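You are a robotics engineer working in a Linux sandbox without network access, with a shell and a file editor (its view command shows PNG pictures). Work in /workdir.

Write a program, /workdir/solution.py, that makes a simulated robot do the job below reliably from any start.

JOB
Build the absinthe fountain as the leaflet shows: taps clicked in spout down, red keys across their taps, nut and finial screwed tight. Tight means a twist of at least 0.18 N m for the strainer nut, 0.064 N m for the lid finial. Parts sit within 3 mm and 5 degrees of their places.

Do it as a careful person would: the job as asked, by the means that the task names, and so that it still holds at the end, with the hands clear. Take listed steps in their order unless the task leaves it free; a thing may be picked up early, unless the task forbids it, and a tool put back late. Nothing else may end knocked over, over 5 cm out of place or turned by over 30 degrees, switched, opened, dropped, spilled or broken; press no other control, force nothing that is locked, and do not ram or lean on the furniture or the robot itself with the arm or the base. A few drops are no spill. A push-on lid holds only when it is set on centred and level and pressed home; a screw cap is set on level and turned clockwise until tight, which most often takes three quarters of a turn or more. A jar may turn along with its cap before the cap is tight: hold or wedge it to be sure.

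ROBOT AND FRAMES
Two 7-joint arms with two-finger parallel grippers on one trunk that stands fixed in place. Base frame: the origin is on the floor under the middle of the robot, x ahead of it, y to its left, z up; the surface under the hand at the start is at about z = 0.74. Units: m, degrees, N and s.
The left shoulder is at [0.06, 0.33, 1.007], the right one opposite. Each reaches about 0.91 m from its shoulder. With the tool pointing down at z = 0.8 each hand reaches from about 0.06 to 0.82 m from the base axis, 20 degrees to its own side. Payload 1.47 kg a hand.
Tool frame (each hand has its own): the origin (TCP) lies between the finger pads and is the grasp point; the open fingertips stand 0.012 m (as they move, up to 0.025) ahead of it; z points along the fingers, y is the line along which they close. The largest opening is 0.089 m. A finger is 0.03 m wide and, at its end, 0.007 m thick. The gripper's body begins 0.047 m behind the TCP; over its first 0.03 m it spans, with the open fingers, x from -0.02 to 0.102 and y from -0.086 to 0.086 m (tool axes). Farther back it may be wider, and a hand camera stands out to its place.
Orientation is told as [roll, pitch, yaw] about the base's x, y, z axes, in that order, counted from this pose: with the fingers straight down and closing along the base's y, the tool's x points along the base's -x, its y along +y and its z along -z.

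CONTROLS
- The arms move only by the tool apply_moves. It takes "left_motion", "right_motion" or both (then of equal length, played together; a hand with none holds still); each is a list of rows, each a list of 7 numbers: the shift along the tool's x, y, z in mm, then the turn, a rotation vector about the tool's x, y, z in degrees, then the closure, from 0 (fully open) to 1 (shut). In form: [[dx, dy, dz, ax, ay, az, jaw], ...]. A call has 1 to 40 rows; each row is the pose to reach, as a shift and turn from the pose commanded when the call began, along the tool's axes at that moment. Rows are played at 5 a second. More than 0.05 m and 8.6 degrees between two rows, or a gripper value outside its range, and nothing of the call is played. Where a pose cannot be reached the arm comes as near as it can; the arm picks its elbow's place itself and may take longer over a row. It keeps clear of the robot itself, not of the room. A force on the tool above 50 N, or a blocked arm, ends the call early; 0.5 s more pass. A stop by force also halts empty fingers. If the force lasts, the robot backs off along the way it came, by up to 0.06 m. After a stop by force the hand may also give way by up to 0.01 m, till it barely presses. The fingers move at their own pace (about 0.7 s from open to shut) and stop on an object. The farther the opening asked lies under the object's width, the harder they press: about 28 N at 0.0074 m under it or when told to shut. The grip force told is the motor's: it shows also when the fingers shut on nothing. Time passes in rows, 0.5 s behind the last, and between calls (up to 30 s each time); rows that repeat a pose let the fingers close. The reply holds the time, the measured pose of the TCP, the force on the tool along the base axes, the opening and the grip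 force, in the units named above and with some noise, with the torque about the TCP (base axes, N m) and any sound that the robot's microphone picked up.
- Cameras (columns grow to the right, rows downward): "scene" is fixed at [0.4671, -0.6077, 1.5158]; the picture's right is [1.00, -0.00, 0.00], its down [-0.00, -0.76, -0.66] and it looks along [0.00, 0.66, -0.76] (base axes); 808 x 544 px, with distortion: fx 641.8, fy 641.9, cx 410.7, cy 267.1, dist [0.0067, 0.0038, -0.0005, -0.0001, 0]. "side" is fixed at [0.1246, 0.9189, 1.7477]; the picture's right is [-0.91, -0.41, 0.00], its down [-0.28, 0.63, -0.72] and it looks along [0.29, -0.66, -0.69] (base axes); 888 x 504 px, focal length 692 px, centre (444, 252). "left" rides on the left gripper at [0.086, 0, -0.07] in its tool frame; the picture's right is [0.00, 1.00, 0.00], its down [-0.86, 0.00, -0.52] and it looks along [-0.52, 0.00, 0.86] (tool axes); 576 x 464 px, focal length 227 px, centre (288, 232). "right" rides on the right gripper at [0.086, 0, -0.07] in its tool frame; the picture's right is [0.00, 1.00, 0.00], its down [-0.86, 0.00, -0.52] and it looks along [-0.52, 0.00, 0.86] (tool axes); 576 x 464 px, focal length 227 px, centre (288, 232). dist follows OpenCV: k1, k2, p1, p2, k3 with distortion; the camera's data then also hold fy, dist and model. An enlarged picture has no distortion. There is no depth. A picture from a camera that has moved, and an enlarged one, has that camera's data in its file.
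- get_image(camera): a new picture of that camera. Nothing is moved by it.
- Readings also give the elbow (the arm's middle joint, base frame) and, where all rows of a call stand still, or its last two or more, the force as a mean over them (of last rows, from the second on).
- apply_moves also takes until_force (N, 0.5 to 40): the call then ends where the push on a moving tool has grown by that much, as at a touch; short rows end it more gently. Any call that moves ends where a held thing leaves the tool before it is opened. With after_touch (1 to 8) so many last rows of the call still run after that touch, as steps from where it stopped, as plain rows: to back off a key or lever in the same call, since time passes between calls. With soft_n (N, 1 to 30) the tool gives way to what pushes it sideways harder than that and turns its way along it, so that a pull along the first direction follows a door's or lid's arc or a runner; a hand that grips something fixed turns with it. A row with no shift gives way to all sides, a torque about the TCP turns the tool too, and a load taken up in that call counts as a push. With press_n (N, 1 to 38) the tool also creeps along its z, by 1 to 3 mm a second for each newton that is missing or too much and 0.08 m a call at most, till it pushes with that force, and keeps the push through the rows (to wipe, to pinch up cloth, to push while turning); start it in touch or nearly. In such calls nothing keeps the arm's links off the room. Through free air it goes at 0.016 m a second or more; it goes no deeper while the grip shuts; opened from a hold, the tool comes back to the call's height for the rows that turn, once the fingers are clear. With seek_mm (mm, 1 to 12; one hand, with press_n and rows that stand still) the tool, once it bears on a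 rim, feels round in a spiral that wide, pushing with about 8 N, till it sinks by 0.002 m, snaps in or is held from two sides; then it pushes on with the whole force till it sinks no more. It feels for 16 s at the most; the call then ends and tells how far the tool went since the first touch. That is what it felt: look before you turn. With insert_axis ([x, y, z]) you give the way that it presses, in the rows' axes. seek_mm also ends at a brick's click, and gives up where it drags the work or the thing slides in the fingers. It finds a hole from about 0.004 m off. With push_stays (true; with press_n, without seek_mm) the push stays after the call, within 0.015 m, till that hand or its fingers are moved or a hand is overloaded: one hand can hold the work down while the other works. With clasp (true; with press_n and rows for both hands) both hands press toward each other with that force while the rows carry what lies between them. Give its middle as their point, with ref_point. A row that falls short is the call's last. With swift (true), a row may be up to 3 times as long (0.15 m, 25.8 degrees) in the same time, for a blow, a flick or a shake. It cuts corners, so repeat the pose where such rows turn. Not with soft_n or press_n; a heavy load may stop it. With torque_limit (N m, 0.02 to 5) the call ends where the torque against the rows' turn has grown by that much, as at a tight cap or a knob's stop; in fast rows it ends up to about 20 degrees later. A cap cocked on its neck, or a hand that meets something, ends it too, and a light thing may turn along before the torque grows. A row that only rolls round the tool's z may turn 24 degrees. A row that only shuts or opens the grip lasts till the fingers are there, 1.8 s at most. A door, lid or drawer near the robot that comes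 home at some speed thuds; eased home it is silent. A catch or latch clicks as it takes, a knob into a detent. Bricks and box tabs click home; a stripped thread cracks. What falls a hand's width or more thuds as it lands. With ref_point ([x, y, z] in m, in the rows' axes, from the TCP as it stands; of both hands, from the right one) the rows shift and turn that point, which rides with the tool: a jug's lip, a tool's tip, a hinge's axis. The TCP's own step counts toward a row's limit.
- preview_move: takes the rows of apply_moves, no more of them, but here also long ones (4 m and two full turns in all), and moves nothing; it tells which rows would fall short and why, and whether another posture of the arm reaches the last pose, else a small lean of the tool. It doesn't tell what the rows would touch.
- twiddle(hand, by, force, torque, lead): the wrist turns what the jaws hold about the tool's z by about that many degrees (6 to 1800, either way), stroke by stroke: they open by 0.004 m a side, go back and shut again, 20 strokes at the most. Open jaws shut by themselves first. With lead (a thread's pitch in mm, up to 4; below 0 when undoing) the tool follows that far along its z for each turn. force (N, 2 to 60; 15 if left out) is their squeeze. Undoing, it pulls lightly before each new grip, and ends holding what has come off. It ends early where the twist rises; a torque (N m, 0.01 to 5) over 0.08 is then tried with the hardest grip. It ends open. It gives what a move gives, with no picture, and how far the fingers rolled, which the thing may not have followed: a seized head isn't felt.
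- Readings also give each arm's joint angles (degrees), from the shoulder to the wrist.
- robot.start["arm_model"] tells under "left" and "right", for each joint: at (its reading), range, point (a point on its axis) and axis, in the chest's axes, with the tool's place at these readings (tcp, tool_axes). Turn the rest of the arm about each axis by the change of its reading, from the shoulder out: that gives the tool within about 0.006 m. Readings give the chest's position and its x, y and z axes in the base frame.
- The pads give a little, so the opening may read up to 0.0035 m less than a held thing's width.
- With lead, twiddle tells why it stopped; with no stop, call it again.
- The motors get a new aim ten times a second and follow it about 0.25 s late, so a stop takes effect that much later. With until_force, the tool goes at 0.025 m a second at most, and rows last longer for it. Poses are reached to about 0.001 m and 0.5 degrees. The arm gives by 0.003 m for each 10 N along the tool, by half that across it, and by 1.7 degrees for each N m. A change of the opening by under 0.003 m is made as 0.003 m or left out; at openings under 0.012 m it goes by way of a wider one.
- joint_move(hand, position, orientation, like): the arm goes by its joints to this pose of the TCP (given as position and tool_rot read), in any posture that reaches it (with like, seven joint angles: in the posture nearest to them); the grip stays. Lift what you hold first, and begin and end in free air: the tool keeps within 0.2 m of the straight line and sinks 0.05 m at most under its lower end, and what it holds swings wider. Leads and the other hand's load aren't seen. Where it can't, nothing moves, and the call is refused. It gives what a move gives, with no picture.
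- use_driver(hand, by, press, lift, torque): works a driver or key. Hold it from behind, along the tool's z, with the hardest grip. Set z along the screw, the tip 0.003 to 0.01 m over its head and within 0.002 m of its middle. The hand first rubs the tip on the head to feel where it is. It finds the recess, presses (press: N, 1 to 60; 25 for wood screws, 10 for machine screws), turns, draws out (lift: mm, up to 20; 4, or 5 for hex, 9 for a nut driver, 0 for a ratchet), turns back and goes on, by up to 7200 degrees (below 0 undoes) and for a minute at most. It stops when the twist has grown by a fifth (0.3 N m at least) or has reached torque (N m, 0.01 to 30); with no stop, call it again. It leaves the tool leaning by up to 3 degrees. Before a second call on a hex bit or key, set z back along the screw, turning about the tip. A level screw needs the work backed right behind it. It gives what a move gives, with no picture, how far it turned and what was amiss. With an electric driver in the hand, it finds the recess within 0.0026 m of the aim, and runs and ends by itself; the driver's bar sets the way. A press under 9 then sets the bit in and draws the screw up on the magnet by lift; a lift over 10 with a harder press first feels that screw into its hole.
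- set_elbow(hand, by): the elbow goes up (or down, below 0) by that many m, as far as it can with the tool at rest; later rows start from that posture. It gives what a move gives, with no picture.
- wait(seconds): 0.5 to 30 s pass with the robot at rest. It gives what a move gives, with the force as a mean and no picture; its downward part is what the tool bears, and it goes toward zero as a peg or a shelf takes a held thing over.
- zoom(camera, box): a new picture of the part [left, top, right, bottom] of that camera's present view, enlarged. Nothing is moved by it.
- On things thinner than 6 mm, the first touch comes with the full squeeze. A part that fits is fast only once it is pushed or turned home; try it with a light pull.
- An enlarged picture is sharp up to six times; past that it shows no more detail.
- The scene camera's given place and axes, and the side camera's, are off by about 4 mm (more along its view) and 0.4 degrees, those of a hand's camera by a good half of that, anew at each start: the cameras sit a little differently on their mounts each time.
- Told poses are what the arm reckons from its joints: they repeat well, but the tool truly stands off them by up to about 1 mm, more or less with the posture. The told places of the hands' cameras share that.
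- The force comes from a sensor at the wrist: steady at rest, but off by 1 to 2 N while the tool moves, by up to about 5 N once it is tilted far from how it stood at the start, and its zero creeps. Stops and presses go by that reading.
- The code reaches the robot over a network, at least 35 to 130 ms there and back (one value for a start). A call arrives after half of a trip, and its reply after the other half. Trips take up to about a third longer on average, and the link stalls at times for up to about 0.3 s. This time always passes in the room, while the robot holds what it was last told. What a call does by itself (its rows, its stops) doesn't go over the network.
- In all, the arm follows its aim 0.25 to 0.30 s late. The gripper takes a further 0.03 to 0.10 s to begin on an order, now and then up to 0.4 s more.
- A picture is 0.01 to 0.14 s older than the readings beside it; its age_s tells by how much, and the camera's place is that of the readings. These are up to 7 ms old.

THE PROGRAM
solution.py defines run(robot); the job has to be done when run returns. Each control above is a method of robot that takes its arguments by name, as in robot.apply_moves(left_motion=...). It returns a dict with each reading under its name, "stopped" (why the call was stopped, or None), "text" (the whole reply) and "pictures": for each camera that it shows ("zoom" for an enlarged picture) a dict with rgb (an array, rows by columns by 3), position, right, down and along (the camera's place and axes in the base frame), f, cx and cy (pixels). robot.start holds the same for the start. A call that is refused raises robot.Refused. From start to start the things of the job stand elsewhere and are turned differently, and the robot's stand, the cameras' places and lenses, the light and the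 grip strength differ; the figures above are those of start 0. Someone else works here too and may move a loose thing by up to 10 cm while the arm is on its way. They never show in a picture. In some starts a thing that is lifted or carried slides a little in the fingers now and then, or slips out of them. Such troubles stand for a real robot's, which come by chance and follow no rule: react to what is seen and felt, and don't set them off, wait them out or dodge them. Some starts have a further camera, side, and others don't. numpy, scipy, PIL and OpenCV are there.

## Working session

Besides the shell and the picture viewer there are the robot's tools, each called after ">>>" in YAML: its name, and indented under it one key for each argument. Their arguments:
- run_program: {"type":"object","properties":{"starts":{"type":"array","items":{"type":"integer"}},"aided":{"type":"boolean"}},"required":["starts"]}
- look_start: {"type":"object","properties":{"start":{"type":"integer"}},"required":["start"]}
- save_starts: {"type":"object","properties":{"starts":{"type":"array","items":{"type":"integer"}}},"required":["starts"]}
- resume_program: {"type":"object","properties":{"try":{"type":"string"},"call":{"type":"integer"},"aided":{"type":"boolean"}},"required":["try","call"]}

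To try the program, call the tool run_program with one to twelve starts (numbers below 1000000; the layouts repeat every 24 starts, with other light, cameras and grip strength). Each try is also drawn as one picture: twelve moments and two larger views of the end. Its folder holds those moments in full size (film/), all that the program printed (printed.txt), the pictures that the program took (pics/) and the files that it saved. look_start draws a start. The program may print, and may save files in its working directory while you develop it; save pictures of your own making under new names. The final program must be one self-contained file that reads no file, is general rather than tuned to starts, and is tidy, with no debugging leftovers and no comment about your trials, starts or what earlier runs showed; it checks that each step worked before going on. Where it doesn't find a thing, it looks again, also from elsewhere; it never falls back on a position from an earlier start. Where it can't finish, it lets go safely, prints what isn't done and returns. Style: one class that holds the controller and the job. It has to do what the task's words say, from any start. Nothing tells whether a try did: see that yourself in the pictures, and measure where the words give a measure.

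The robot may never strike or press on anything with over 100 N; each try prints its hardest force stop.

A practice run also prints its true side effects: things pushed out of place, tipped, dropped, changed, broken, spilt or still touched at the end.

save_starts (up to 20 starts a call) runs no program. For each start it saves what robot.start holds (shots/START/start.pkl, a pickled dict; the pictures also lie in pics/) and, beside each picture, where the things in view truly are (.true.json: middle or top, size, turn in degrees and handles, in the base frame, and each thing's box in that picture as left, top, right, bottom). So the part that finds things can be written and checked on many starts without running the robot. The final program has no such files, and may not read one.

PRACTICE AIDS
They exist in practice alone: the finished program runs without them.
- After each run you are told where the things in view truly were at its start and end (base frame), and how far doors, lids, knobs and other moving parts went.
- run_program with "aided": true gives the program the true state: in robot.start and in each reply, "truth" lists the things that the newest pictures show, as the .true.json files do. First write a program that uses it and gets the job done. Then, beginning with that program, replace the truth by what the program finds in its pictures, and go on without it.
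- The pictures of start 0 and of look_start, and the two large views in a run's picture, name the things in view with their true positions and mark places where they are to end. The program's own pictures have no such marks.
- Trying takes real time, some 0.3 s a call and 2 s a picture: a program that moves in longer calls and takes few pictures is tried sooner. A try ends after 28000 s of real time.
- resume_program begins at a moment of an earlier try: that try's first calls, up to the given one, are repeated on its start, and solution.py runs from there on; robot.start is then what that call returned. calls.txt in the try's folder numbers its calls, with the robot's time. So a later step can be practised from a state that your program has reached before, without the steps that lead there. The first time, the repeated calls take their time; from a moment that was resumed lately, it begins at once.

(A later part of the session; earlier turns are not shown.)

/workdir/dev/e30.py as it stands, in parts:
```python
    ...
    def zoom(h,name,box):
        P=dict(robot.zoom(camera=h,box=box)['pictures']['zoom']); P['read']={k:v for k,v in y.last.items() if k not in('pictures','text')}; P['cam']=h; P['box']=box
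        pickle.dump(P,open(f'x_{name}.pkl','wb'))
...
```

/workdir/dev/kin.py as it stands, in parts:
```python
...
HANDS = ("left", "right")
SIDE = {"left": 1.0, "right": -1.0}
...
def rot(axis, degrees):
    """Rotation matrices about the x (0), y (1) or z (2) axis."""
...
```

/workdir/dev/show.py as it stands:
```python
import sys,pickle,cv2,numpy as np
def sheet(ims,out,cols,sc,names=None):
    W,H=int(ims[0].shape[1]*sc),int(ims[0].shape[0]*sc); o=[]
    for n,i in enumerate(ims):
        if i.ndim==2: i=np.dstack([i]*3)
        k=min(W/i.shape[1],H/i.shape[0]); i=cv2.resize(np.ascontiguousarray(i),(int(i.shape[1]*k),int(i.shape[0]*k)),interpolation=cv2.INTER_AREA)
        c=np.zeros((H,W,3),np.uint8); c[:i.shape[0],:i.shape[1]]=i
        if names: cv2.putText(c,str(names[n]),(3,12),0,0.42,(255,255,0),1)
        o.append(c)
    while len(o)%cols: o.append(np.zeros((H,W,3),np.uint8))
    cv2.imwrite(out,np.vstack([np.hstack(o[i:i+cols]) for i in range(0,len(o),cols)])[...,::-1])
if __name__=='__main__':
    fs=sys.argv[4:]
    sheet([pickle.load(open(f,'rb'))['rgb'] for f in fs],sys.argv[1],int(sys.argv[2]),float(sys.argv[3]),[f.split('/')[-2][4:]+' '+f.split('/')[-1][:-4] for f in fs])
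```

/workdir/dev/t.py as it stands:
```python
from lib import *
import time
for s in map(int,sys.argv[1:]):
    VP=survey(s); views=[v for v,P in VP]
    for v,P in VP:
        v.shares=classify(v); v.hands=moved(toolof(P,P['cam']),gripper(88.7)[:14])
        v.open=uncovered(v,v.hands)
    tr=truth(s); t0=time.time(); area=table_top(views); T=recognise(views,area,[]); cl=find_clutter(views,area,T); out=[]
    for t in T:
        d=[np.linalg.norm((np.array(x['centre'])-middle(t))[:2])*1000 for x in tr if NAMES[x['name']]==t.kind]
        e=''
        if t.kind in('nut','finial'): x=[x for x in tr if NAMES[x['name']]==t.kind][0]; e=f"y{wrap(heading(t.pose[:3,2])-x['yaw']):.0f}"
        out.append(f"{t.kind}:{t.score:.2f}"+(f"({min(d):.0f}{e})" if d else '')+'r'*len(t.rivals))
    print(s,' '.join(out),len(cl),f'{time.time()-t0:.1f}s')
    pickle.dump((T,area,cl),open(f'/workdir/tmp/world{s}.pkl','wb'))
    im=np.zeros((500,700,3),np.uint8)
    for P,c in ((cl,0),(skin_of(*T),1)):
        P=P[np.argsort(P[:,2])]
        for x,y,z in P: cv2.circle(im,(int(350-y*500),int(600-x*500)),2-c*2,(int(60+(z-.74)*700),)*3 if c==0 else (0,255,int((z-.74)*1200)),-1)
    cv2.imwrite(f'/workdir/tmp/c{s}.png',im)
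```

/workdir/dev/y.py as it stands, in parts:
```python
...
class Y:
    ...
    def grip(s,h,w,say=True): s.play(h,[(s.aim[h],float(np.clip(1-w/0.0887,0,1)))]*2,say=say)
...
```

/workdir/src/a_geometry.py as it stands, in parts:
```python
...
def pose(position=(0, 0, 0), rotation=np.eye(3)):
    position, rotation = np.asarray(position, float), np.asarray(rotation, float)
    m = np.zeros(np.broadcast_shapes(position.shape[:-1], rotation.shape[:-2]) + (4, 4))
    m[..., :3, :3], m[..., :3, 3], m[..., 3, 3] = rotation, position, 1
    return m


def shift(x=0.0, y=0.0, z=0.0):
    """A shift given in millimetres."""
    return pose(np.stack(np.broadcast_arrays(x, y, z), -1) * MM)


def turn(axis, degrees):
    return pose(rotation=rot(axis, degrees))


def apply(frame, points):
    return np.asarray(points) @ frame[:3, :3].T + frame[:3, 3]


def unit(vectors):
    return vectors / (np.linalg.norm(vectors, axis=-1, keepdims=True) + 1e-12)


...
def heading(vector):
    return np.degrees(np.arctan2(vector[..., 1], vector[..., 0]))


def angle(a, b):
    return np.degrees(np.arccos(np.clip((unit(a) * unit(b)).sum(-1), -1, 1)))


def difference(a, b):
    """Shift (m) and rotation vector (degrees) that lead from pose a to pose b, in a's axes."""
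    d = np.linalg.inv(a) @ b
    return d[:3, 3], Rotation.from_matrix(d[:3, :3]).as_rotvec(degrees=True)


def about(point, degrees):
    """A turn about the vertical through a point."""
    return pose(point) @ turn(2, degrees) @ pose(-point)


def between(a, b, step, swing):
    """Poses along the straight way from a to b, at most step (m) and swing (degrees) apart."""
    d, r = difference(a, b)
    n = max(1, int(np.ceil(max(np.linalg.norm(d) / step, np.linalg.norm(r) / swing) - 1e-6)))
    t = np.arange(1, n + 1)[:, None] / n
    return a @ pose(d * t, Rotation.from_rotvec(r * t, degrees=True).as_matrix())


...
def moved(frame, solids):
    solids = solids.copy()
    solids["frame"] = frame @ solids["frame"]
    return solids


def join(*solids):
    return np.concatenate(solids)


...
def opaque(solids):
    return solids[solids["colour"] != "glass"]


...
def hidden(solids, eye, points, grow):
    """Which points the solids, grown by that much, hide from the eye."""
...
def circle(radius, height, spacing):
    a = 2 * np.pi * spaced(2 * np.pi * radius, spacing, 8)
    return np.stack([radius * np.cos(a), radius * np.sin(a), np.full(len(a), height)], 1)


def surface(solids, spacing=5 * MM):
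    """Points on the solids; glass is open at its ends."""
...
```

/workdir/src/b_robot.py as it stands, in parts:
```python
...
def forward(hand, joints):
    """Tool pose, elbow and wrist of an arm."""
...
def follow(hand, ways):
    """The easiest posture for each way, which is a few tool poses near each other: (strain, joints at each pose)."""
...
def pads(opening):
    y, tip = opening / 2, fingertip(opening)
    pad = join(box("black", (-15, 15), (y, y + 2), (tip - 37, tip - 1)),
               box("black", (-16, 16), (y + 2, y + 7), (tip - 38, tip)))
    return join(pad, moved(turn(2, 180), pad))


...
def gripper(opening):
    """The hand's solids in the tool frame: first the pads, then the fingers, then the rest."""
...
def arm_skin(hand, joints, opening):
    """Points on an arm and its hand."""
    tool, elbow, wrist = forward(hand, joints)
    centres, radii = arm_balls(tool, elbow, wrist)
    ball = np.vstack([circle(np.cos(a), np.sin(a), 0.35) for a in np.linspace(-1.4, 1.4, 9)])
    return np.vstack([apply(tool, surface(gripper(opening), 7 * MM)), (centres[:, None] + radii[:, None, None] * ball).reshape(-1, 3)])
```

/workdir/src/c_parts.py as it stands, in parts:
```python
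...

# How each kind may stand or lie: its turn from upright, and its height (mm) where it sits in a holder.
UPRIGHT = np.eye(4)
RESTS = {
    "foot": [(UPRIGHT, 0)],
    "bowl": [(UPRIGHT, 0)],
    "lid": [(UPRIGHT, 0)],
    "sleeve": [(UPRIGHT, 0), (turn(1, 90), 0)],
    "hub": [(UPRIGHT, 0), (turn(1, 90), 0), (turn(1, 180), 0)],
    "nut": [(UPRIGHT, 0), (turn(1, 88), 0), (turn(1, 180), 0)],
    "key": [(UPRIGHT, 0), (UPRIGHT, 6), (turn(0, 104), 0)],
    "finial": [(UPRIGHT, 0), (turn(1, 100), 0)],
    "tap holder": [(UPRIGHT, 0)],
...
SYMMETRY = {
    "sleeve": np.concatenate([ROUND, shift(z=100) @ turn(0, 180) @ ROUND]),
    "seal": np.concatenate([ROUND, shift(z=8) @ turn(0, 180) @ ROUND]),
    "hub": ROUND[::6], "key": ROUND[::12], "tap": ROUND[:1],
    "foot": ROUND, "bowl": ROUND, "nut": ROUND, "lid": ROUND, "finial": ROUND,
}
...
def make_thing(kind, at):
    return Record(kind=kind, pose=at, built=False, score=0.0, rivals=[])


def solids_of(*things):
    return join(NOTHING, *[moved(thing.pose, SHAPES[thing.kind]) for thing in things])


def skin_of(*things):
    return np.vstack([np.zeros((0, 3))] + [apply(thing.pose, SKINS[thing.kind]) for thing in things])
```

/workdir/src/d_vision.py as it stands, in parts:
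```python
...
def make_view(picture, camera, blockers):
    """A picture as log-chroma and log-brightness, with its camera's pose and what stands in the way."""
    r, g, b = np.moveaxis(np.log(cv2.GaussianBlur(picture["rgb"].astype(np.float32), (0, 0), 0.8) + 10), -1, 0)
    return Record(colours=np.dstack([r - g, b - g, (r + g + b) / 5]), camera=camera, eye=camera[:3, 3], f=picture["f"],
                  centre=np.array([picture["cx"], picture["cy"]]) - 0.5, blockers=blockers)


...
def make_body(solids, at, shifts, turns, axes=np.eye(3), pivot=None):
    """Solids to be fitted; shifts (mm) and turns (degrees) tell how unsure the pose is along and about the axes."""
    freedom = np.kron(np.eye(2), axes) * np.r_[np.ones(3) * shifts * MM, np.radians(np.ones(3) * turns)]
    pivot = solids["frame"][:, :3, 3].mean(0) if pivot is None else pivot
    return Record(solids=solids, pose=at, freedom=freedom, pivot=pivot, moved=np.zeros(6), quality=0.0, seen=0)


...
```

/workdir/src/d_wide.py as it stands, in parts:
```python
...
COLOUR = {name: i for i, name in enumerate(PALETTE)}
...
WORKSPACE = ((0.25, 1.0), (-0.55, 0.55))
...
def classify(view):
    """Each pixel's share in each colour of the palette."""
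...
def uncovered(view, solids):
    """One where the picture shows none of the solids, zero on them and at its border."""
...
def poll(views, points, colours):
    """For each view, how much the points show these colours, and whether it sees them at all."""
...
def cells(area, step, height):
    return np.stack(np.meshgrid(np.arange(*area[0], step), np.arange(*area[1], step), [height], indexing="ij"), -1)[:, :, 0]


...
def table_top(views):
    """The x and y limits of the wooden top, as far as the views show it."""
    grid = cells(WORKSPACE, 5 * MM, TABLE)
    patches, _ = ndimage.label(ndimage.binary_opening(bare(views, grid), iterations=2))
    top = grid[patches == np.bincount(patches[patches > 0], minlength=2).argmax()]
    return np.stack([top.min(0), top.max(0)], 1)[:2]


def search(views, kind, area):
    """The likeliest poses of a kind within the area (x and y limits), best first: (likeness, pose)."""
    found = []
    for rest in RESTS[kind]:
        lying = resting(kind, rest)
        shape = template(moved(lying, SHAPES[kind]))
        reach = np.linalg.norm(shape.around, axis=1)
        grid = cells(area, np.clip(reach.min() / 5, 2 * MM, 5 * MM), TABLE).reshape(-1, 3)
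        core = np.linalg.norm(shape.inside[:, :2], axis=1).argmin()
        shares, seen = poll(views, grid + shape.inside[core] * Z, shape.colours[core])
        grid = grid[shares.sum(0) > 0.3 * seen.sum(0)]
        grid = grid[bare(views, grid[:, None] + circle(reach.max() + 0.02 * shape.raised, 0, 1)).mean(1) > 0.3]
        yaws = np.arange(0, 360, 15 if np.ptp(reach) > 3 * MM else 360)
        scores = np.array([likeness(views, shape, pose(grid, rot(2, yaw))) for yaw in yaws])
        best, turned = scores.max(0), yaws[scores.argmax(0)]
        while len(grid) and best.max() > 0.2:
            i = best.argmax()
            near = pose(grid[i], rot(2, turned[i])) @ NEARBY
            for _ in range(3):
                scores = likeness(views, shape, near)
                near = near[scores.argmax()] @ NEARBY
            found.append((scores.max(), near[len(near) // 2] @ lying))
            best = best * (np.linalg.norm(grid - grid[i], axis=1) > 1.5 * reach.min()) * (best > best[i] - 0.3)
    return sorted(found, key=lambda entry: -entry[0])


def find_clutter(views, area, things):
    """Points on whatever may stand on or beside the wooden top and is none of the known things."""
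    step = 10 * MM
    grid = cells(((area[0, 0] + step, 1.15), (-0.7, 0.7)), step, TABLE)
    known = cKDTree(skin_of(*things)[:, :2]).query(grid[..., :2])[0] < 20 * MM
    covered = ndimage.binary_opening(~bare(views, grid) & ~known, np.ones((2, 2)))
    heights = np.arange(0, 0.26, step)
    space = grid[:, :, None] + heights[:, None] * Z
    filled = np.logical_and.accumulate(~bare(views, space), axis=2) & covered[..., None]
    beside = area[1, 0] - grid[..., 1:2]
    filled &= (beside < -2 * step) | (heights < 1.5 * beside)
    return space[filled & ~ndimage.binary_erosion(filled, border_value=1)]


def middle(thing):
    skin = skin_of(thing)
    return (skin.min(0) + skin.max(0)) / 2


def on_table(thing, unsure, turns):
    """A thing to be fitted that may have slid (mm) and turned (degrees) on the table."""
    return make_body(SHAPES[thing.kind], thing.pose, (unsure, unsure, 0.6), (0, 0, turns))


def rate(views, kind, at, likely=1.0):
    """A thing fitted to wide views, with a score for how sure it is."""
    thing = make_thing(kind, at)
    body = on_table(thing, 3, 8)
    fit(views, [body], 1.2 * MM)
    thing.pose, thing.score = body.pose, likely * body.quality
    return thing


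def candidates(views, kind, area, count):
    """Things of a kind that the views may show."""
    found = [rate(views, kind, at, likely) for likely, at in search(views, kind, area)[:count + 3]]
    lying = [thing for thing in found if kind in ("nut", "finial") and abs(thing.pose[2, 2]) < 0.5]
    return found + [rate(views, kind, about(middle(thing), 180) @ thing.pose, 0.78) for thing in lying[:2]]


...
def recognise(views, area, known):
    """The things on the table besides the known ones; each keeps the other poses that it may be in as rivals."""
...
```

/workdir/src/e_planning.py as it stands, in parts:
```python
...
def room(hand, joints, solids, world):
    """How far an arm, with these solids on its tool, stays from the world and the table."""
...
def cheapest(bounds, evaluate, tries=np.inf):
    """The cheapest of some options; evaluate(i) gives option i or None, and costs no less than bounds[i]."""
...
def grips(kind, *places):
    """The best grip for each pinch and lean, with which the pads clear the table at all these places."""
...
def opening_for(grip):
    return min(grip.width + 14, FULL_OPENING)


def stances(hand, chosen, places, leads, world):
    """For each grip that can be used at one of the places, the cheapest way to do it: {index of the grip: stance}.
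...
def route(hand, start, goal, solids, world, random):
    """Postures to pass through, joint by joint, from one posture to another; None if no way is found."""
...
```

View /workdir/tmp/s1.png

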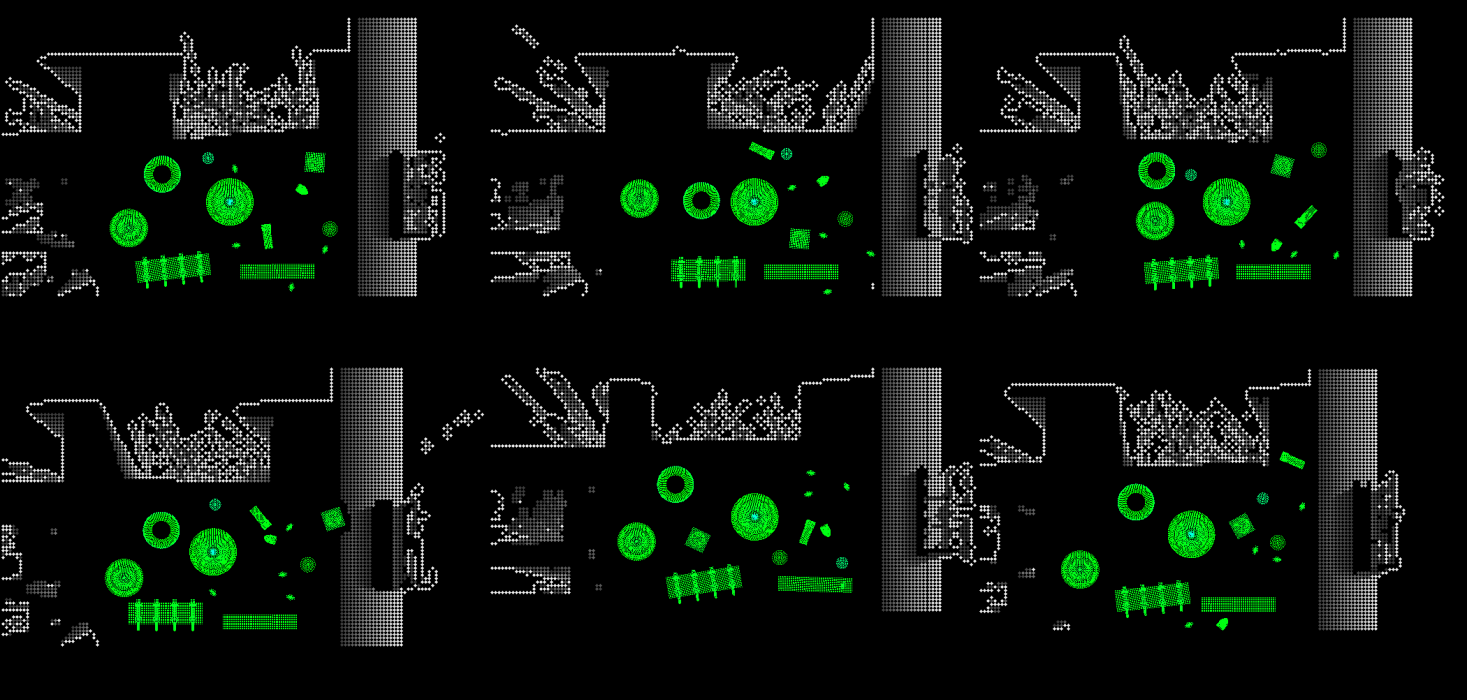

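```bash
cd /workdir && python3 - <<'E'
p='src/d_wide.py'; s=open(p).read()
i=s.index('def find_clutter'); j=s.index('def middle')
s=s[:i]+'''def find_clutter(views, area, things):
    """Points on walls round whatever stands on or beside the wooden top and is none of the known things."""
    step = 10 * MM
    grid = cells(((area[0, 0] + step, 1.15), (-0.7, 0.7)), step, TABLE)
    wood, seen = poll(views, grid, COLOUR["wood"])
    known = cKDTree(skin_of(*things)[:, :2]).query(grid[..., :2])[0] < 15 * MM
    covered = ndimage.binary_opening((wood.sum(0) < 0.55 * seen.sum(0)) & ~known, np.ones((2, 2)))
    covered |= ndimage.binary_closing(covered, np.ones((7, 7))) & ~known
    heights = np.arange(0, 0.24, step)
    beside = area[1, 0] - grid[..., 1:2]
    filled = covered[..., None] & ((beside < -2 * step) | (heights < 1.5 * beside))
    return (grid[:, :, None] + heights[:, None] * Z)[filled & ~ndimage.binary_erosion(filled)]


'''+s[j:]
open(p,'w').write(s)
E
cat > src/f_builder.py <<'E'


# ---------------------------------------------------------------- the controller and the job

class Setback(Exception):
    """Something went wrong that calls for a fresh look and another try."""


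def make_seat(parent, mate, hover, stand_off=0.0, outward=Z):
    """Where a thing belongs on its parent. It is lined up hover mm farther out, and brought to stand_off mm first."""
    return Record(parent=parent, mate=mate, hover=hover, stand_off=max(stand_off, hover + 25), outward=outward)


def leads(seat):
    """Shifts from a seat out to its stand-off."""
    count = int(np.ceil(seat.stand_off / 50))
    return [seat.parent.pose[:3, :3] @ seat.outward * seat.stand_off * MM * (i + 1) / count for i in range(count)]


LIFT = [Z * 45 * MM]


class FountainBuilder:
    def __init__(self, robot):
        self.robot, self.reading = robot, robot.start
        self.random = np.random.default_rng(0)
        self.cameras = {}
        self.held = {hand: None for hand in HANDS}
        self.things = []
        self.area = np.array(WORKSPACE)
        self.clutter = cells(WORKSPACE, 15 * MM, TABLE + 0.2).reshape(-1, 3)
        self.doubt = 0.0

    # ------------------------------------------------------------ readings

    def tool(self, hand):
        turned = Rotation.from_euler("xyz", self.reading[hand + "_tool_rot"], degrees=True).as_matrix()
        return pose(self.reading[hand + "_position"], turned @ DOWN)

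    def joints(self, hand):
        return np.array(self.reading[hand + "_joint angles"], float)

    def opening(self, hand):
        return min(round(self.reading[hand + "_grip_width"] / MM), FULL_OPENING)

    def force(self, hand):
        return np.array(self.reading[hand + "_ft_force"])

    def command(self, control, **arguments):
        """Calls a control, keeps its readings and notices what has left a hand. Tells whether it was stopped."""
        try:
            self.reading = getattr(self.robot, control)(**arguments)
        except self.robot.Refused as refusal:
            raise Setback(f"{control} was refused: {refusal}") from refusal
        stopped = self.reading["stopped"] or ""
        for hand, hold in self.held.items():
            if hold:
                hold.thing.pose = self.tool(hand) @ hold.grip
                if self.opening(hand) < 2 or ("left the tool" in stopped and hand in stopped):
                    self.held[hand] = None
                    raise Setback(f"the {hold.thing.kind} slipped out of the {hand} hand")
        return bool(stopped)

    def rest(self, seconds=0.5):
        self.command("wait", seconds=seconds)

    # ------------------------------------------------------------ moving

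    def rows(self, hand, tools, opening):
        here = self.tool(hand)
        closure = float(np.clip(1 - opening / FULL_OPENING, 0, 1))
        return [[*(d / MM).tolist(), *r.tolist(), closure] for d, r in (difference(here, tool) for tool in tools)]

    def move(self, hand, goal, step=15 * MM, swing=5.0, **options):
        """Moves the tool straight to the goal, with the grip as it is. Tells whether it was stopped."""
        tools = between(self.tool(hand), goal, step, swing)
        opening = self.jaws[hand]
        for first in range(0, len(tools), 40):
            part = between(self.tool(hand), tools[:first + 40][-1], 1.2 * step, 1.2 * swing) if first else tools[:40]
            if self.command("apply_moves", **{hand + "_motion": self.rows(hand, part[-40:], opening)}, **options):
                return True
        return False

    def set_jaws(self, hand, opening):
        if opening:
            self.held[hand] = None
        self.jaws[hand] = opening
        self.command("apply_moves", **{hand + "_motion": self.rows(hand, [self.tool(hand)] * 2, opening)})

    def world(self, hand, without=None, extra=()):
        """The points that this hand has to keep off."""
        own = self.held[hand] and self.held[hand].thing
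        things = [thing for thing in self.things if thing is not own and thing is not without]
        other = OTHER[hand]
        return cKDTree(np.vstack([self.clutter, skin_of(*things), arm_skin(other, self.joints(other), self.opening(other)), *extra]))

    def load(self, hand):
        """The hand's solids and those of what it holds, in the tool frame."""
        hold = self.held[hand]
        return join(gripper(self.opening(hand)), moved(hold.grip, SHAPES[hold.thing.kind]) if hold else NOTHING)

    def travel(self, hand, joints):
        """Takes the arm to a posture, round everything that is known."""
        way = route(hand, self.joints(hand), joints, self.load(hand), self.world(hand), self.random)
        if way is None:
            raise Setback(f"no way for the {hand} arm")
        for goal in way:
            start = self.joints(hand)
            count = int(np.ceil((np.abs(goal - start) / (35, 35, 50, 45, 60, 60, 120)).max() - 0.005))
            for q in np.linspace(start, goal, count + 1)[1:]:
                tool = forward(hand, q)[0]
                turned = Rotation.from_matrix(tool[:3, :3] @ DOWN).as_euler("xyz", degrees=True)
                if self.command("joint_move", hand=hand, position=tool[:3, 3].tolist(), orientation=turned.tolist(), like=q.tolist()):
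                    raise Setback(f"the {hand} arm was stopped on its way")

    def park(self, hand):
        out_of_the_way = pose((0.36, 0.48 * SIDE[hand], 1.12), rot(2, 180 + 20 * SIDE[hand]) @ rot(1, 10) @ DOWN)
        self.travel(hand, follow(hand, out_of_the_way[None, None])[1][0, 0])

    def release(self, hand, grip):
        """Lets go and backs off along the fingers."""
        self.set_jaws(hand, opening_for(grip))
        if self.move(hand, self.tool(hand) @ shift(z=-BACK_OFF), step=8 * MM):
            raise Setback(f"the {hand} hand was caught as it drew back")

    # ------------------------------------------------------------ looking

    def hands(self):
        return join(*[moved(self.tool(hand), gripper(self.opening(hand))[:14 if hand else None]) for hand in HANDS])

    def picture(self, hand, points=None):
        """A view from a hand's camera: all that it sees, or enlarged on the points."""
        self.rest()
        lens = self.robot.start["pictures"][hand]
        size = np.array(lens["rgb"].shape[1::-1], float)
        camera = self.tool(hand) @ self.cameras.get(hand, CAMERA)
        centre, half = size / 2, size / 2
        if points is not None:
            seen = apply(np.linalg.inv(camera), points)
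            pixels = seen[:, :2] / np.maximum(seen[:, 2:], 0.02) * lens["f"] + (lens["cx"], lens["cy"])
            half = half * np.clip(((np.ptp(pixels, axis=0) + 24) / size).max(), 1 / 6, 1)
            centre = np.clip((pixels.min(0) + pixels.max(0)) / 2, half, size - half)
        frame = np.clip(np.r_[centre - half, centre + half], 0, np.r_[size, size])
        picture = self.robot.zoom(camera=hand, box=frame.tolist())["pictures"]["zoom"]
        other = OTHER[hand]
        hands = join(moved(self.tool(hand), gripper(self.opening(hand))[:14]), moved(self.tool(other), gripper(self.opening(other))))
        view = make_view(picture, camera, hands)
        view.hands = hands
        return view

    def measure(self, views, things, bodies):
        """Fits the bodies of these things to the views, in which the other things may hide them."""
        others = opaque(solids_of(*[thing for thing in self.things if not any(thing is own for own in things)]))
        for view in views:
            view.blockers = join(view.hands, others)
        fit(views, bodies, 1.5 * MM)

    def calibrate(self, hand):
        """Finds where the camera sits on the hand, from how it sees the open pads."""
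        tool, skin = self.tool(hand), surface(pads(FULL_OPENING))
        views = [self.picture(hand, apply(tool, skin[skin[:, 1] * side > 0])) for side in (-1, 1)]
        for view in views:
            view.camera, view.eye, view.blockers = CAMERA, CAMERA[:3, 3], NOTHING
        body = make_body(pads(FULL_OPENING), np.eye(4), 2.5, 0)
        fit(views, [body], 0)
        self.cameras[hand] = np.linalg.inv(body.pose) @ CAMERA if body.quality > 0.45 else CAMERA

    def aim_camera(self, hand, centre, directions, costs, distances, world):
        """Takes the camera to the best place from which it sees the centre from one of the directions."""
        spans, rolls, tips = np.array(list(product(distances, np.arange(0, 360, 30), (0, 20)))).T
        solids = gripper(FULL_OPENING)
        here = self.joints(hand)

        def from_direction(i):
            d = directions[i]
            facing = pose(centre, rot(2, heading(d)) @ rot(1, angle(d, Z) + 180))
            tools = facing @ shift(z=-spans / MM) @ turn(2, rolls) @ turn(0, -tips) @ np.linalg.inv(CAMERA)
            strain, joints = follow(hand, tools[:, None])
            strain += costs[i] + 6 * (spans - min(distances)) + tips / 100 + np.abs(joints[:, 0] - here).sum(1) / 1000

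            def check(k):
                return Record(cost=strain[k], joints=joints[k, 0]) if room(hand, joints[k, 0], solids, world) > 0.9 * AMPLE else None

            return cheapest(strain, check, 12)

        best = cheapest(costs + 0.3, from_direction)
        if not best:
            raise Setback(f"the {hand} camera finds no place to look from")
        self.travel(hand, best.joints)
        if self.jaws[hand] < FULL_OPENING:
            self.set_jaws(hand, FULL_OPENING)

    def watch(self, hand, marks, other_eye=None, extra=()):
        """Takes the camera to where it sees the marks (points, by thing) well, and from another side than the other eye."""
        centre = np.vstack([points for _, points in marks]).mean(0)
        directions = np.array([rot(2, a) @ rot(1, -e) @ X for a, e in product(range(0, 360, 20), (18, 30, 45, 60))])
        costs = 0.5 * np.abs(directions[:, 2] - 0.5) + self.doubt * self.random.random(len(directions))
        if other_eye is not None:
            costs += 4 * (1 - np.sin(np.radians(angle(directions, other_eye - centre))))
        other = moved(self.tool(OTHER[hand]), gripper(self.opening(OTHER[hand])))
        for thing, points in marks:
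            near = [t for t in self.things if t is not thing and np.linalg.norm(t.pose[:3, 3] - centre) < 0.3]
            blockers = join(other, opaque(solids_of(*near)))
            points = self.random.permutation(points)[:40]
            shown = np.array([1 - hidden(blockers, centre + 0.2 * d, points, MM).mean() for d in directions])
            costs += 4 * (1 - shown / (shown.max() + 1e-6))
        self.aim_camera(hand, centre, directions, costs, (0.19, 0.24, 0.3), self.world(hand, extra=extra))

    def overlook(self, hand, spot):
        """A wide view of the table from above the spot."""
        directions = unit(np.array([Z] + list(Z + 0.3 * circle(1, 0, 1))))
        self.aim_camera(hand, np.r_[spot, TABLE], directions, 0.02 * angle(directions, Z), (0.36, 0.42, 0.48), self.world(hand))
        if hand not in self.cameras:
            self.calibrate(hand)
        view = self.picture(hand)
        view.shares, view.open = classify(view), uncovered(view, view.hands)
        return view

    def survey(self):
        """Looks the table over and finds all that isn't built in yet; looks from further places while something is missing."""
        known = [thing for thing in self.things if thing.built]
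        views = []
        for attempt in range(3):
            for hand in HANDS:
                self.park(OTHER[hand])
                for spot in ((0.72, 0.22), (0.56, 0.03), (0.46, 0.25)):
                    jitter = self.random.uniform(-0.08, 0.08, 2) * (attempt > 0 or self.doubt > 0)
                    views.append(self.overlook(hand, np.multiply(spot, (1, SIDE[hand])) + jitter))
            self.area = table_top(views)
            self.things = known + recognise(views, self.area, known)
            if not self.things:
                continue
            self.clutter = find_clutter(views, self.area, self.things)
            if all(len(self.all(kind)) == COUNT.get(kind, 1) for kind in SHAPES):
                break
        self.park(HANDS[-1])

    def all(self, kind):
        return [thing for thing in self.things if thing.kind == kind]

    def relocate(self, thing, at):
        """Corrects a thing's pose, and that of everything built together with it."""
        change = at @ np.linalg.inv(thing.pose)
        for other in self.things:
            if other is thing or (thing.built and other.built):
                other.pose = change @ other.pose

    def confirm(self, hand, thing):
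        """Takes a close look at a thing on the table before it is picked up."""
        view = self.picture(hand, skin_of(thing))
        bodies = [on_table(make_thing(thing.kind, at), 3, 8) for at in [thing.pose] + thing.rivals]
        for body in bodies:
            self.measure([view], [thing], [body])
        best = max(bodies, key=lambda body: body.quality + 0.04 * (body is bodies[0]))
        if best.quality < 0.4:
            raise Setback(f"the {thing.kind} isn't where it was")
        thing.pose, thing.rivals = best.pose, []
        return best is bodies[0]

    # ------------------------------------------------------------ handling

    def choose(self, thing, seat):
        """The cheapest hand and grip that serve both to pick the thing up and to seat it; None if there is none."""
        chosen = grips(thing.kind, thing.pose)
        plans = []
        for hand in HANDS:
            picks = stances(hand, chosen, thing.pose @ SYMMETRY[thing.kind], LIFT, self.world(hand))
            usable = [chosen[k] for k in picks]
            puts = stances(hand, usable, seat.parent.pose @ seat.mate @ SYMMETRY[thing.kind], leads(seat), self.world(hand, thing))
            plans += [Record(hand=hand, grip=usable[k], pick=list(picks.values())[k], put=put, seat=seat) for k, put in puts.items()]
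        for plan in plans:
            plan.cost = 2 * plan.grip.cost + plan.pick.cost + plan.put.cost + self.doubt * self.random.random()
        return min(plans, key=lambda plan: plan.cost, default=None)

    def close_on(self, hand, tool, grip):
        """Brings the open pads to the tool pose and shuts them."""
        self.move(hand, tool @ shift(z=-BACK_OFF + 10))
        self.set_jaws(hand, opening_for(grip))
        stopped = self.move(hand, tool @ shift(z=-8), step=5 * MM, until_force=6)
        stopped = stopped or self.move(hand, tool, step=2 * MM, until_force=6)
        if stopped and np.linalg.norm(difference(self.tool(hand), tool)[0]) > 2 * MM:
            raise Setback(f"the {hand} hand met something before it could grip")
        self.set_jaws(hand, 0)
        if not -4 < self.opening(hand) - grip.width < 3:
            raise Setback(f"the {hand} hand closed to {self.opening(hand)} mm instead of {grip.width}")

    def take(self, thing, plan):
        """Picks a thing up from the table. Tells whether it did; a close look may call for another plan."""
        hand = plan.hand
        self.park(OTHER[hand])
        self.travel(hand, plan.pick.joints[2])
        if not self.confirm(hand, thing):
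            return False
        thing.pose = thing.pose @ SYMMETRY[thing.kind][plan.pick.index]
        self.close_on(hand, thing.pose @ plan.grip.tool, plan.grip)
        self.held[hand] = Record(thing=thing, grip=np.linalg.inv(plan.grip.tool))
        if self.move(hand, pose(LIFT[0]) @ self.tool(hand), step=6 * MM):
            raise Setback(f"the {thing.kind} doesn't lift freely")
        return True

    def seat_pose(self, plan, out=0.0):
        """The tool pose that has the held thing so many mm out from its seat."""
        seat = plan.seat
        mate = pose(seat.outward * out * MM) @ seat.mate @ SYMMETRY[self.held[plan.hand].thing.kind][plan.put.index]
        return seat.parent.pose @ mate @ np.linalg.inv(self.held[plan.hand].grip)

    def line_up(self, plan):
        """Brings the held thing before its seat and corrects it by what both cameras see."""
        hand, seat, hold = plan.hand, plan.seat, self.held[plan.hand]
        thing, parent, other = hold.thing, seat.parent, OTHER[hand]
        self.travel(hand, plan.put.joints[-1])
        mouth = apply(parent.pose, seat.mate[:3, 3] + seat.outward * seat.hover * MM)
        own, theirs = skin_of(thing), skin_of(parent)
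        gaps = cKDTree(own).query(theirs)[0]
        theirs = theirs[gaps < gaps.min() + 30 * MM]
        gaps = cKDTree(theirs).query(own)[0]
        marks = [(thing, own[gaps < gaps.min() + 30 * MM]), (parent, theirs)]
        swept = [arm_skin(hand, q, self.opening(hand)) for q in plan.put.joints]
        self.watch(other, marks, apply(self.tool(hand), CAMERA[:3, 3]), swept)
        for attempt in range(5):
            views = [self.picture(h, np.vstack([skin_of(thing), theirs])) for h in (hand, other)]
            carried = make_body(SHAPES[thing.kind], thing.pose, (2.5, 0.6, 2.5), (1.5, 4, 2.5), self.tool(hand)[:3, :3],
                                apply(hold.grip_inverse, (0, 0, 0.01)))
            fixed = make_body(SHAPES[parent.kind], parent.pose, (2, 2, 0.6), (0, 0, 2), pivot=apply(np.linalg.inv(parent.pose), mouth))
            self.measure(views, [thing, parent], [fixed, carried])
            if min(carried.quality, fixed.quality) < 0.35:
                raise Setback(f"the {thing.kind} and the {parent.kind} aren't seen as they should be")
            hold.grip = np.linalg.inv(self.tool(hand)) @ carried.pose
            self.relocate(parent, fixed.pose)
            goal = self.seat_pose(plan, seat.hover)
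            d, r = difference(carried.pose, goal @ hold.grip)
            self.move(hand, goal, step=8 * MM, swing=3)
            if np.linalg.norm(d) < 0.8 * MM and np.linalg.norm(r) < 1.5:
                return
        raise Setback(f"the {thing.kind} can't be lined up")

    def feed(self, plan, force, out=-1.5):
        """Moves the held thing toward its seat till it meets this force; tells how many mm it is short of the seat."""
        self.move(plan.hand, self.seat_pose(plan, out), step=2 * MM, until_force=force)
        outward = plan.seat.parent.pose[:3, :3] @ plan.seat.outward
        return (self.tool(plan.hand) - self.seat_pose(plan))[:3, 3] @ outward / MM
E
python3 - <<'E'
p='/workdir/src/f_builder.py'; s=open(p).read()
s=s.replace('''    def hands(self):
        return join(*[moved(self.tool(hand), gripper(self.opening(hand))[:14 if hand else None]) for hand in HANDS])

''','')
s=s.replace("apply(hold.grip_inverse, (0, 0, 0.01))","apply(np.linalg.inv(hold.grip), (0, 0, 0.015))")
s=s.replace("        self.things = []\n","        self.jaws = {hand: FULL_OPENING for hand in HANDS}\n        self.things = []\n",1)
open(p,'w').write(s)
E
sed -i "s/\[a-e\]_/[a-f]_/" dev/lib.py
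cat > dev/t2.py <<'E'
from lib import *
import time
class Fake: pass
def builder(s):
    r=Fake(); r.start={}; b=FountainBuilder(r)
    for h in HANDS:
        T=pose((0.36, 0.48 * SIDE[h], 1.12), rot(2, 180 + 20 * SIDE[h]) @ rot(1, 10) @ DOWN); q=follow(h,T[None,None])[1][0,0]
        r.start.update({h+'_joint angles':q,h+'_grip_width':0.0887})
    b.things,b.area,b.clutter=pickle.load(open(f'/workdir/tmp/world{s}.pkl','rb')); return b
def lean(T): return round(angle(T[:3,2],-Z))
if __name__=='__main__':
  for s in map(int,sys.argv[1:]):
    b=builder(s); foot=b.all('foot')[0]; foot.pose=pose(foot.pose[:3,3]); out=[]; t0=time.time()
    def do(thing,seat):
        p=b.choose(thing,seat); out.append(f"{thing.kind}:"+(f"{p.hand[0]}{p.grip.width:.0f}/{lean(p.pick.tool)}/{lean(p.put.tool)}={p.cost:.1f}" if p else 'NONE'))
        thing.pose=seat.parent.pose@seat.mate; thing.built=True
    g=lambda k:b.all(k)[0]
    do(g('sleeve'),make_seat(foot,shift(z=40),159)); do(g('hub'),make_seat(foot,shift(z=140),59))
    taps=b.all('tap')
    for t,a in zip(taps,(0,90,270,180)): do(t,make_seat(g('hub'),turn(2,a)@shift(70.5,0,13)@turn(2,180),17,outward=rot(2,a)@X))
    for k,t in zip(sorted(b.all('key'),key=lambda k:k.pose[0,3])[::-1],taps[::-1]): do(k,make_seat(t,shift(z=-4)@turn(2,90),19))
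    do(g('seal'),make_seat(foot,shift(z=170),29)); do(g('bowl'),make_seat(foot,shift(z=178),21)); do(g('nut'),make_seat(foot,shift(z=183),16,95))
    do(g('lid'),make_seat(foot,shift(z=257),11)); do(g('finial'),make_seat(g('lid'),shift(z=39),16))
    print(s,np.round(foot.pose[:2,3],2),' '.join(out),f'{time.time()-t0:.0f}s')
E
(python3 dev/t.py 0 1 2 3 > tmp/o1; python3 dev/t2.py 0 1 2 3 > tmp/o1) & (python3 dev/t.py 4 5 6 7 > tmp/o2;python3 dev/t2.py 4 5 6 7 > tmp/o2); wait; cat tmp/o1 tmp/o2;  python3 - <<'E'
import sys; sys.path.insert(0,'/workdir/dev')
from show import *
sheet([cv2.imread(f'/workdir/tmp/c{s}.png') for s in (0,1,3,4,6,7)],'/workdir/tmp/s1.png',3,0.5)
E
```

```text
0 [0.62 0.04] sleeve:l32/50/50=2.8 hub:NONE tap:l6/20/20=4.0 tap:l6/10/10=3.6 tap:r6/20/20=3.6 tap:r6/20/20=3.3 key:NONE key:r23/30/30=3.1 key:l23/10/10=3.0 key:l23/10/10=3.7 seal:r42/10/10=4.1 bowl:l6/10/10=2.2 nut:NONE lid:l22/10/10=3.0 finial:r23/20/80=4.8 31s
1 [ 0.62 -0.06] sleeve:r32/50/50=2.9 hub:NONE tap:r6/20/20=3.9 tap:l6/10/10=3.7 tap:r6/10/10=3.3 tap:r6/20/20=3.4 key:r6/20/20=4.1 key:r23/0/0=2.5 key:r23/10/10=2.6 key:r23/20/20=2.7 seal:r42/0/0=3.3 bowl:l6/20/20=2.2 nut:NONE lid:l22/20/20=3.7 finial:r23/20/80=5.3 31s
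2 [ 0.67 -0.06] sleeve:l32/50/50=3.3 hub:NONE tap:NONE tap:l6/20/20=3.4 tap:r6/20/20=3.3 tap:r6/20/20=3.3 key:NONE key:r23/10/10=2.7 key:r23/20/20=2.9 key:r23/20/20=4.1 seal:r42/10/10=4.4 bowl:l6/20/20=2.5 nut:NONE lid:l22/30/30=4.1 finial:NONE 26s
3 [ 0.62 -0.01] sleeve:l32/50/50=2.9 hub:NONE tap:r6/20/20=4.1 tap:l6/10/10=3.6 tap:r6/20/20=3.3 tap:r6/20/20=3.3 key:r23/20/20=2.7 key:r23/10/10=2.7 key:r23/10/10=2.8 seal:r42/10/10=4.3 bowl:l6/20/20=2.3 nut:NONE lid:l22/10/10=3.2 finial:r23/20/80=4.6 23s
4 [0.62 0.09] sleeve:r32/50/50=3.3 hub:NONE tap:l6/20/20=3.9 tap:l6/20/20=3.5 tap:l6/20/20=3.7 tap:r6/20/20=3.3 key:r23/10/10=2.8 key:r23/10/10=2.7 key:l23/30/30=4.2 key:l23/10/10=2.8 seal:r42/10/10=4.5 bowl:l6/0/0=2.1 nut:NONE lid:l22/10/10=2.9 finial:NONE 25s
5 [ 0.62 -0.06] sleeve:r32/50/50=2.8 hub:NONE tap:r6/20/20=3.7 tap:l6/10/10=3.9 tap:r6/20/20=3.3 tap:r6/20/20=3.3 key:NONE key:r23/10/10=2.7 key:r23/10/10=2.7 key:r23/10/10=2.7 seal:r42/0/0=3.5 bowl:l6/20/20=2.3 nut:NONE lid:l22/20/20=3.7 finial:NONE 31s
6 [ 0.72 -0.06] sleeve:r32/50/50=3.1 hub:NONE tap:NONE tap:l6/30/30=3.7 tap:r6/20/20=3.6 tap:r6/20/20=3.3 key:r23/20/20=3.8 key:r6/20/20=3.9 key:r23/40/40=4.2 key:r23/30/30=4.1 seal:r42/20/20=4.6 bowl:l6/30/30=2.8 nut:NONE lid:l22/40/40=4.2 finial:r23/20/80=4.6 25s
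7 [0.67 0.09] sleeve:r32/50/50=3.1 hub:NONE tap:l6/30/30=4.2 tap:l6/10/10=3.6 tap:r6/20/20=3.6 tap:l6/10/10=3.4 key:r23/10/10=3.1 key:r23/20/20=3.2 key:l23/20/20=3.1 key:l23/20/20=2.8 seal:r42/30/30=4.8 bowl:l6/20/20=2.4 nut:NONE lid:l22/10/10=3.2 finial:r23/20/80=4.5 21s
```

View /workdir/tmp/s1.png

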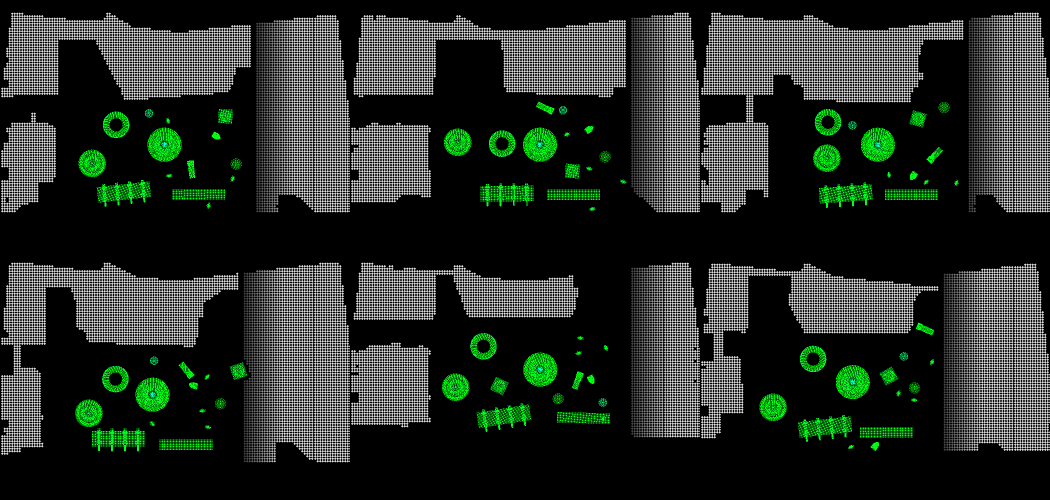

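```bash
cd /workdir && cat > dev/t3.py <<'E'
from t2 import *
for s in (0,2,6):
    b=builder(s); h=b.all('hub')[0]; print(np.round(h.pose[2],3),[np.round(r[2],3) for r in h.rivals])
    ch=grips('hub',h.pose); print(len(ch), {hd:{k:round(v.cost,1) for k,v in stances(hd,ch,h.pose@SYMMETRY['hub'],LIFT,b.world(hd)).items()} for hd in HANDS})
    foot=b.all('foot')[0]; foot.pose=pose(foot.pose[:3,3]); seat=make_seat(foot,shift(z=140),59)
    print({hd:{k:round(v.cost,1) for k,v in stances(hd,ch,foot.pose@seat.mate@SYMMETRY['hub'],leads(seat),b.world(hd,h)).items()} for hd in HANDS})
E
python3 dev/t3.py
```

```text
[-0.     0.    -1.     0.769] [array([0.  , 0.  , 1.  , 0.74])]
23 {'left': {}, 'right': {np.int64(0): np.float64(1.5), np.int64(1): np.float64(1.6), np.int64(2): np.float64(1.6), np.int64(3): np.float64(1.6), np.int64(4): np.float64(1.8), np.int64(5): np.float64(2.1), np.int64(19): np.float64(2.0), np.int64(20): np.float64(1.7), np.int64(21): np.float64(1.8), np.int64(22): np.float64(1.6)}}
{'left': {np.int64(10): np.float64(2.3), np.int64(11): np.float64(2.0), np.int64(12): np.float64(1.9), np.int64(13): np.float64(2.2)}, 'right': {np.int64(10): np.float64(2.3), np.int64(11): np.float64(2.0), np.int64(12): np.float64(2.0), np.int64(13): np.float64(2.3)}}
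[-0.     0.    -1.     0.769] [array([0.  , 0.  , 1.  , 0.74])]
23 {'left': {np.int64(2): np.float64(2.7), np.int64(3): np.float64(1.9), np.int64(4): np.float64(2.0), np.int64(5): np.float64(2.8), np.int64(20): np.float64(2.8), np.int64(21): np.float64(4.0)}, 'right': {np.int64(0): np.float64(1.2), np.int64(1): np.float64(1.4), np.int64(2): np.float64(1.5), np.int64(3): np.float64(1.6), np.int64(4): np.float64(1.9), np.int64(5): np.float64(2.9), np.int64(19): np.float64(1.9), np.int64(20): np.float64(1.6), np.int64(21): np.float64(1.5), np.int64(22): np.float64(1.4)}}
{'left': {np.int64(10): np.float64(2.4), np.int64(11): np.float64(2.0), np.int64(12): np.float64(2.0), np.int64(13): np.float64(2.4)}, 'right': {np.int64(10): np.float64(2.3), np.int64(11): np.float64(2.0), np.int64(12): np.float64(1.8), np.int64(13): np.float64(2.1)}}
[-0.     0.    -1.     0.769] [array([0.  , 0.  , 1.  , 0.74])]
23 {'left': {np.int64(0): np.float64(1.4), np.int64(1): np.float64(1.4), np.int64(2): np.float64(1.4), np.int64(3): np.float64(1.5), np.int64(4): np.float64(1.6), np.int64(5): np.float64(2.3), np.int64(19): np.float64(2.1), np.int64(20): np.float64(1.9), np.int64(21): np.float64(1.7), np.int64(22): np.float64(1.5)}, 'right': {np.int64(1): np.float64(1.9), np.int64(2): np.float64(1.7), np.int64(3): np.float64(1.8), np.int64(4): np.float64(1.9), np.int64(5): np.float64(2.6), np.int64(19): np.float64(3.8), np.int64(20): np.float64(2.1), np.int64(21): np.float64(1.8), np.int64(22): np.float64(2.0)}}
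{'left': {np.int64(10): np.float64(2.4), np.int64(11): np.float64(2.0), np.int64(12): np.float64(2.0), np.int64(13): np.float64(2.4)}, 'right': {np.int64(10): np.float64(2.3), np.int64(11): np.float64(2.0), np.int64(12): np.float64(1.9), np.int64(13): np.float64(2.1)}}
```

```bash
cd /workdir && python3 - <<'E'
p='src/d_wide.py'; s=open(p).read()
s=s.replace("found.append((scores.max(), near","found.append((scores.max() * (1 if rest is RESTS[kind][0] else 0.85), near")
s=s.replace("about(middle(thing), 180) @ thing.pose, 0.78) for thing in lying[:2]]","about(middle(thing), 180) @ thing.pose, thing.likely) for thing in lying[:2]]")
s=s.replace("thing.pose, thing.score = body.pose, likely * body.quality","thing.pose, thing.likely, thing.score = body.pose, likely, likely * body.quality")
open(p,'w').write(s)
p='src/c_parts.py'; s=open(p).read()
s=s.replace('"nut": [(UPRIGHT, 0), (turn(1, 88), 0), ','"nut": [(turn(1, 88), 0), (UPRIGHT, 0), ').replace('"finial": [(UPRIGHT, 0), (turn(1, 100), 0)]','"finial": [(turn(1, 100), 0), (UPRIGHT, 0)]').replace("# How each kind may stand or lie: its","# How each kind may stand or lie, the usual way first: its")
open(p,'w').write(s)
E
cat > dev/t3.py <<'E'
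from t2 import *
def sl(g): return round(np.degrees(np.arctan2(g.tool[0,2],-g.tool[2,2]))), int(np.sign(g.tool[1,1])),g.width
for s in (2,6):
    b=builder(s); t=b.all('tap')[0]; foot=b.all('foot')[0]; hub=b.all('hub')[0]; hub.pose=pose(foot.pose[:3,3])@shift(z=140)
    ch=grips('tap',t.pose); print([sl(g) for g in ch if g.width==6])
    print({hd:{sl(ch[k])[:2]:round(float(v.cost),1) for k,v in stances(hd,ch,t.pose[None],LIFT,b.world(hd)).items()} for hd in HANDS})
    seat=make_seat(hub,shift(70.5,0,13)@turn(2,180),17,outward=X)
    for L in (leads(seat),[X*0.02]):
        print({hd:{sl(ch[k])[:2]:round(float(v.cost),1) for k,v in stances(hd,ch,(hub.pose@seat.mate)[None],L,b.world(hd,t)).items()} for hd in HANDS})
b=builder(0); k=sorted(b.all('key'),key=lambda k:k.pose[0,3])[-1]; ch=grips('key',k.pose)
print({hd:{(lean(v.tool),ch[j].width):round(float(v.cost),1) for j,v in stances(hd,ch,k.pose@SYMMETRY['key'],LIFT,b.world(hd)).items()} for hd in HANDS})
E
python3 dev/t3.py
```

```text
[(120, 1, 6), (110, 1, 6), (100, 1, 6), (90, 1, 6), (80, 1, 6), (70, 1, 6), (60, 1, 6), (50, 1, 6), (40, 1, 6), (30, 1, 6), (20, 1, 6), (10, 1, 6), (0, 1, 6), (-10, 1, 6), (-20, 1, 6), (-30, 1, 6), (-30, -1, 6), (-20, -1, 6), (-10, -1, 6), (0, -1, 6), (10, -1, 6), (20, -1, 6), (30, -1, 6), (40, -1, 6), (50, -1, 6), (60, -1, 6), (70, -1, 6), (80, -1, 6), (90, -1, 6), (100, -1, 6), (110, -1, 6), (120, -1, 6)]
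{'left': {(40, 1): 2.4, (30, 1): 1.9, (20, 1): 1.7, (10, 1): 1.8, (-20, 1): 1.7, (-30, 1): 1.6, (-30, -1): 1.5, (-20, -1): 1.6, (10, -1): 1.8, (20, -1): 1.7, (30, -1): 1.9, (40, -1): 2.4, (50, -1): 2.4, (60, -1): 2.6}, 'right': {(40, 1): 1.8, (30, 1): 1.6, (20, 1): 1.6, (10, 1): 1.8, (-20, 1): 1.9, (-20, -1): 1.9, (10, -1): 1.8, (20, -1): 1.6, (30, -1): 1.6, (40, -1): 1.8, (50, -1): 2.0, (60, -1): 2.3}}
{'left': {}, 'right': {(-30, 1): 1.4}}
{'left': {}, 'right': {(-20, 1): 1.6, (-30, 1): 1.2, (-20, -1): 2.8}}
[(120, 1, 6), (110, 1, 6), (100, 1, 6), (90, 1, 6), (80, 1, 6), (70, 1, 6), (60, 1, 6), (50, 1, 6), (40, 1, 6), (30, 1, 6), (20, 1, 6), (10, 1, 6), (0, 1, 6), (-10, 1, 6), (-20, 1, 6), (-30, 1, 6), (-30, -1, 6), (-20, -1, 6), (-10, -1, 6), (0, -1, 6), (10, -1, 6), (20, -1, 6), (30, -1, 6), (40, -1, 6), (50, -1, 6), (60, -1, 6), (70, -1, 6), (80, -1, 6), (90, -1, 6), (100, -1, 6), (110, -1, 6), (120, -1, 6)]
{'left': {(40, 1): 1.8, (30, 1): 1.5, (20, 1): 1.5, (10, 1): 1.7, (-20, 1): 1.7, (-30, 1): 1.7, (-30, -1): 1.6, (-20, -1): 1.7, (10, -1): 1.7, (20, -1): 1.5, (30, -1): 1.5, (40, -1): 1.8, (50, -1): 2.0, (60, -1): 2.4}, 'right': {(40, 1): 1.8, (30, 1): 1.5, (20, 1): 1.6, (10, 1): 1.8, (-20, 1): 2.0, (-20, -1): 1.8, (10, -1): 1.8, (20, -1): 1.6, (30, -1): 1.5, (40, -1): 1.8, (50, -1): 2.0, (60, -1): 2.3}}
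{'left': {}, 'right': {}}
{'left': {}, 'right': {}}
{'left': {(10, 5.6): 3.4, (10, 22.6): 2.4}, 'right': {(10, 5.6): 3.7}}
```

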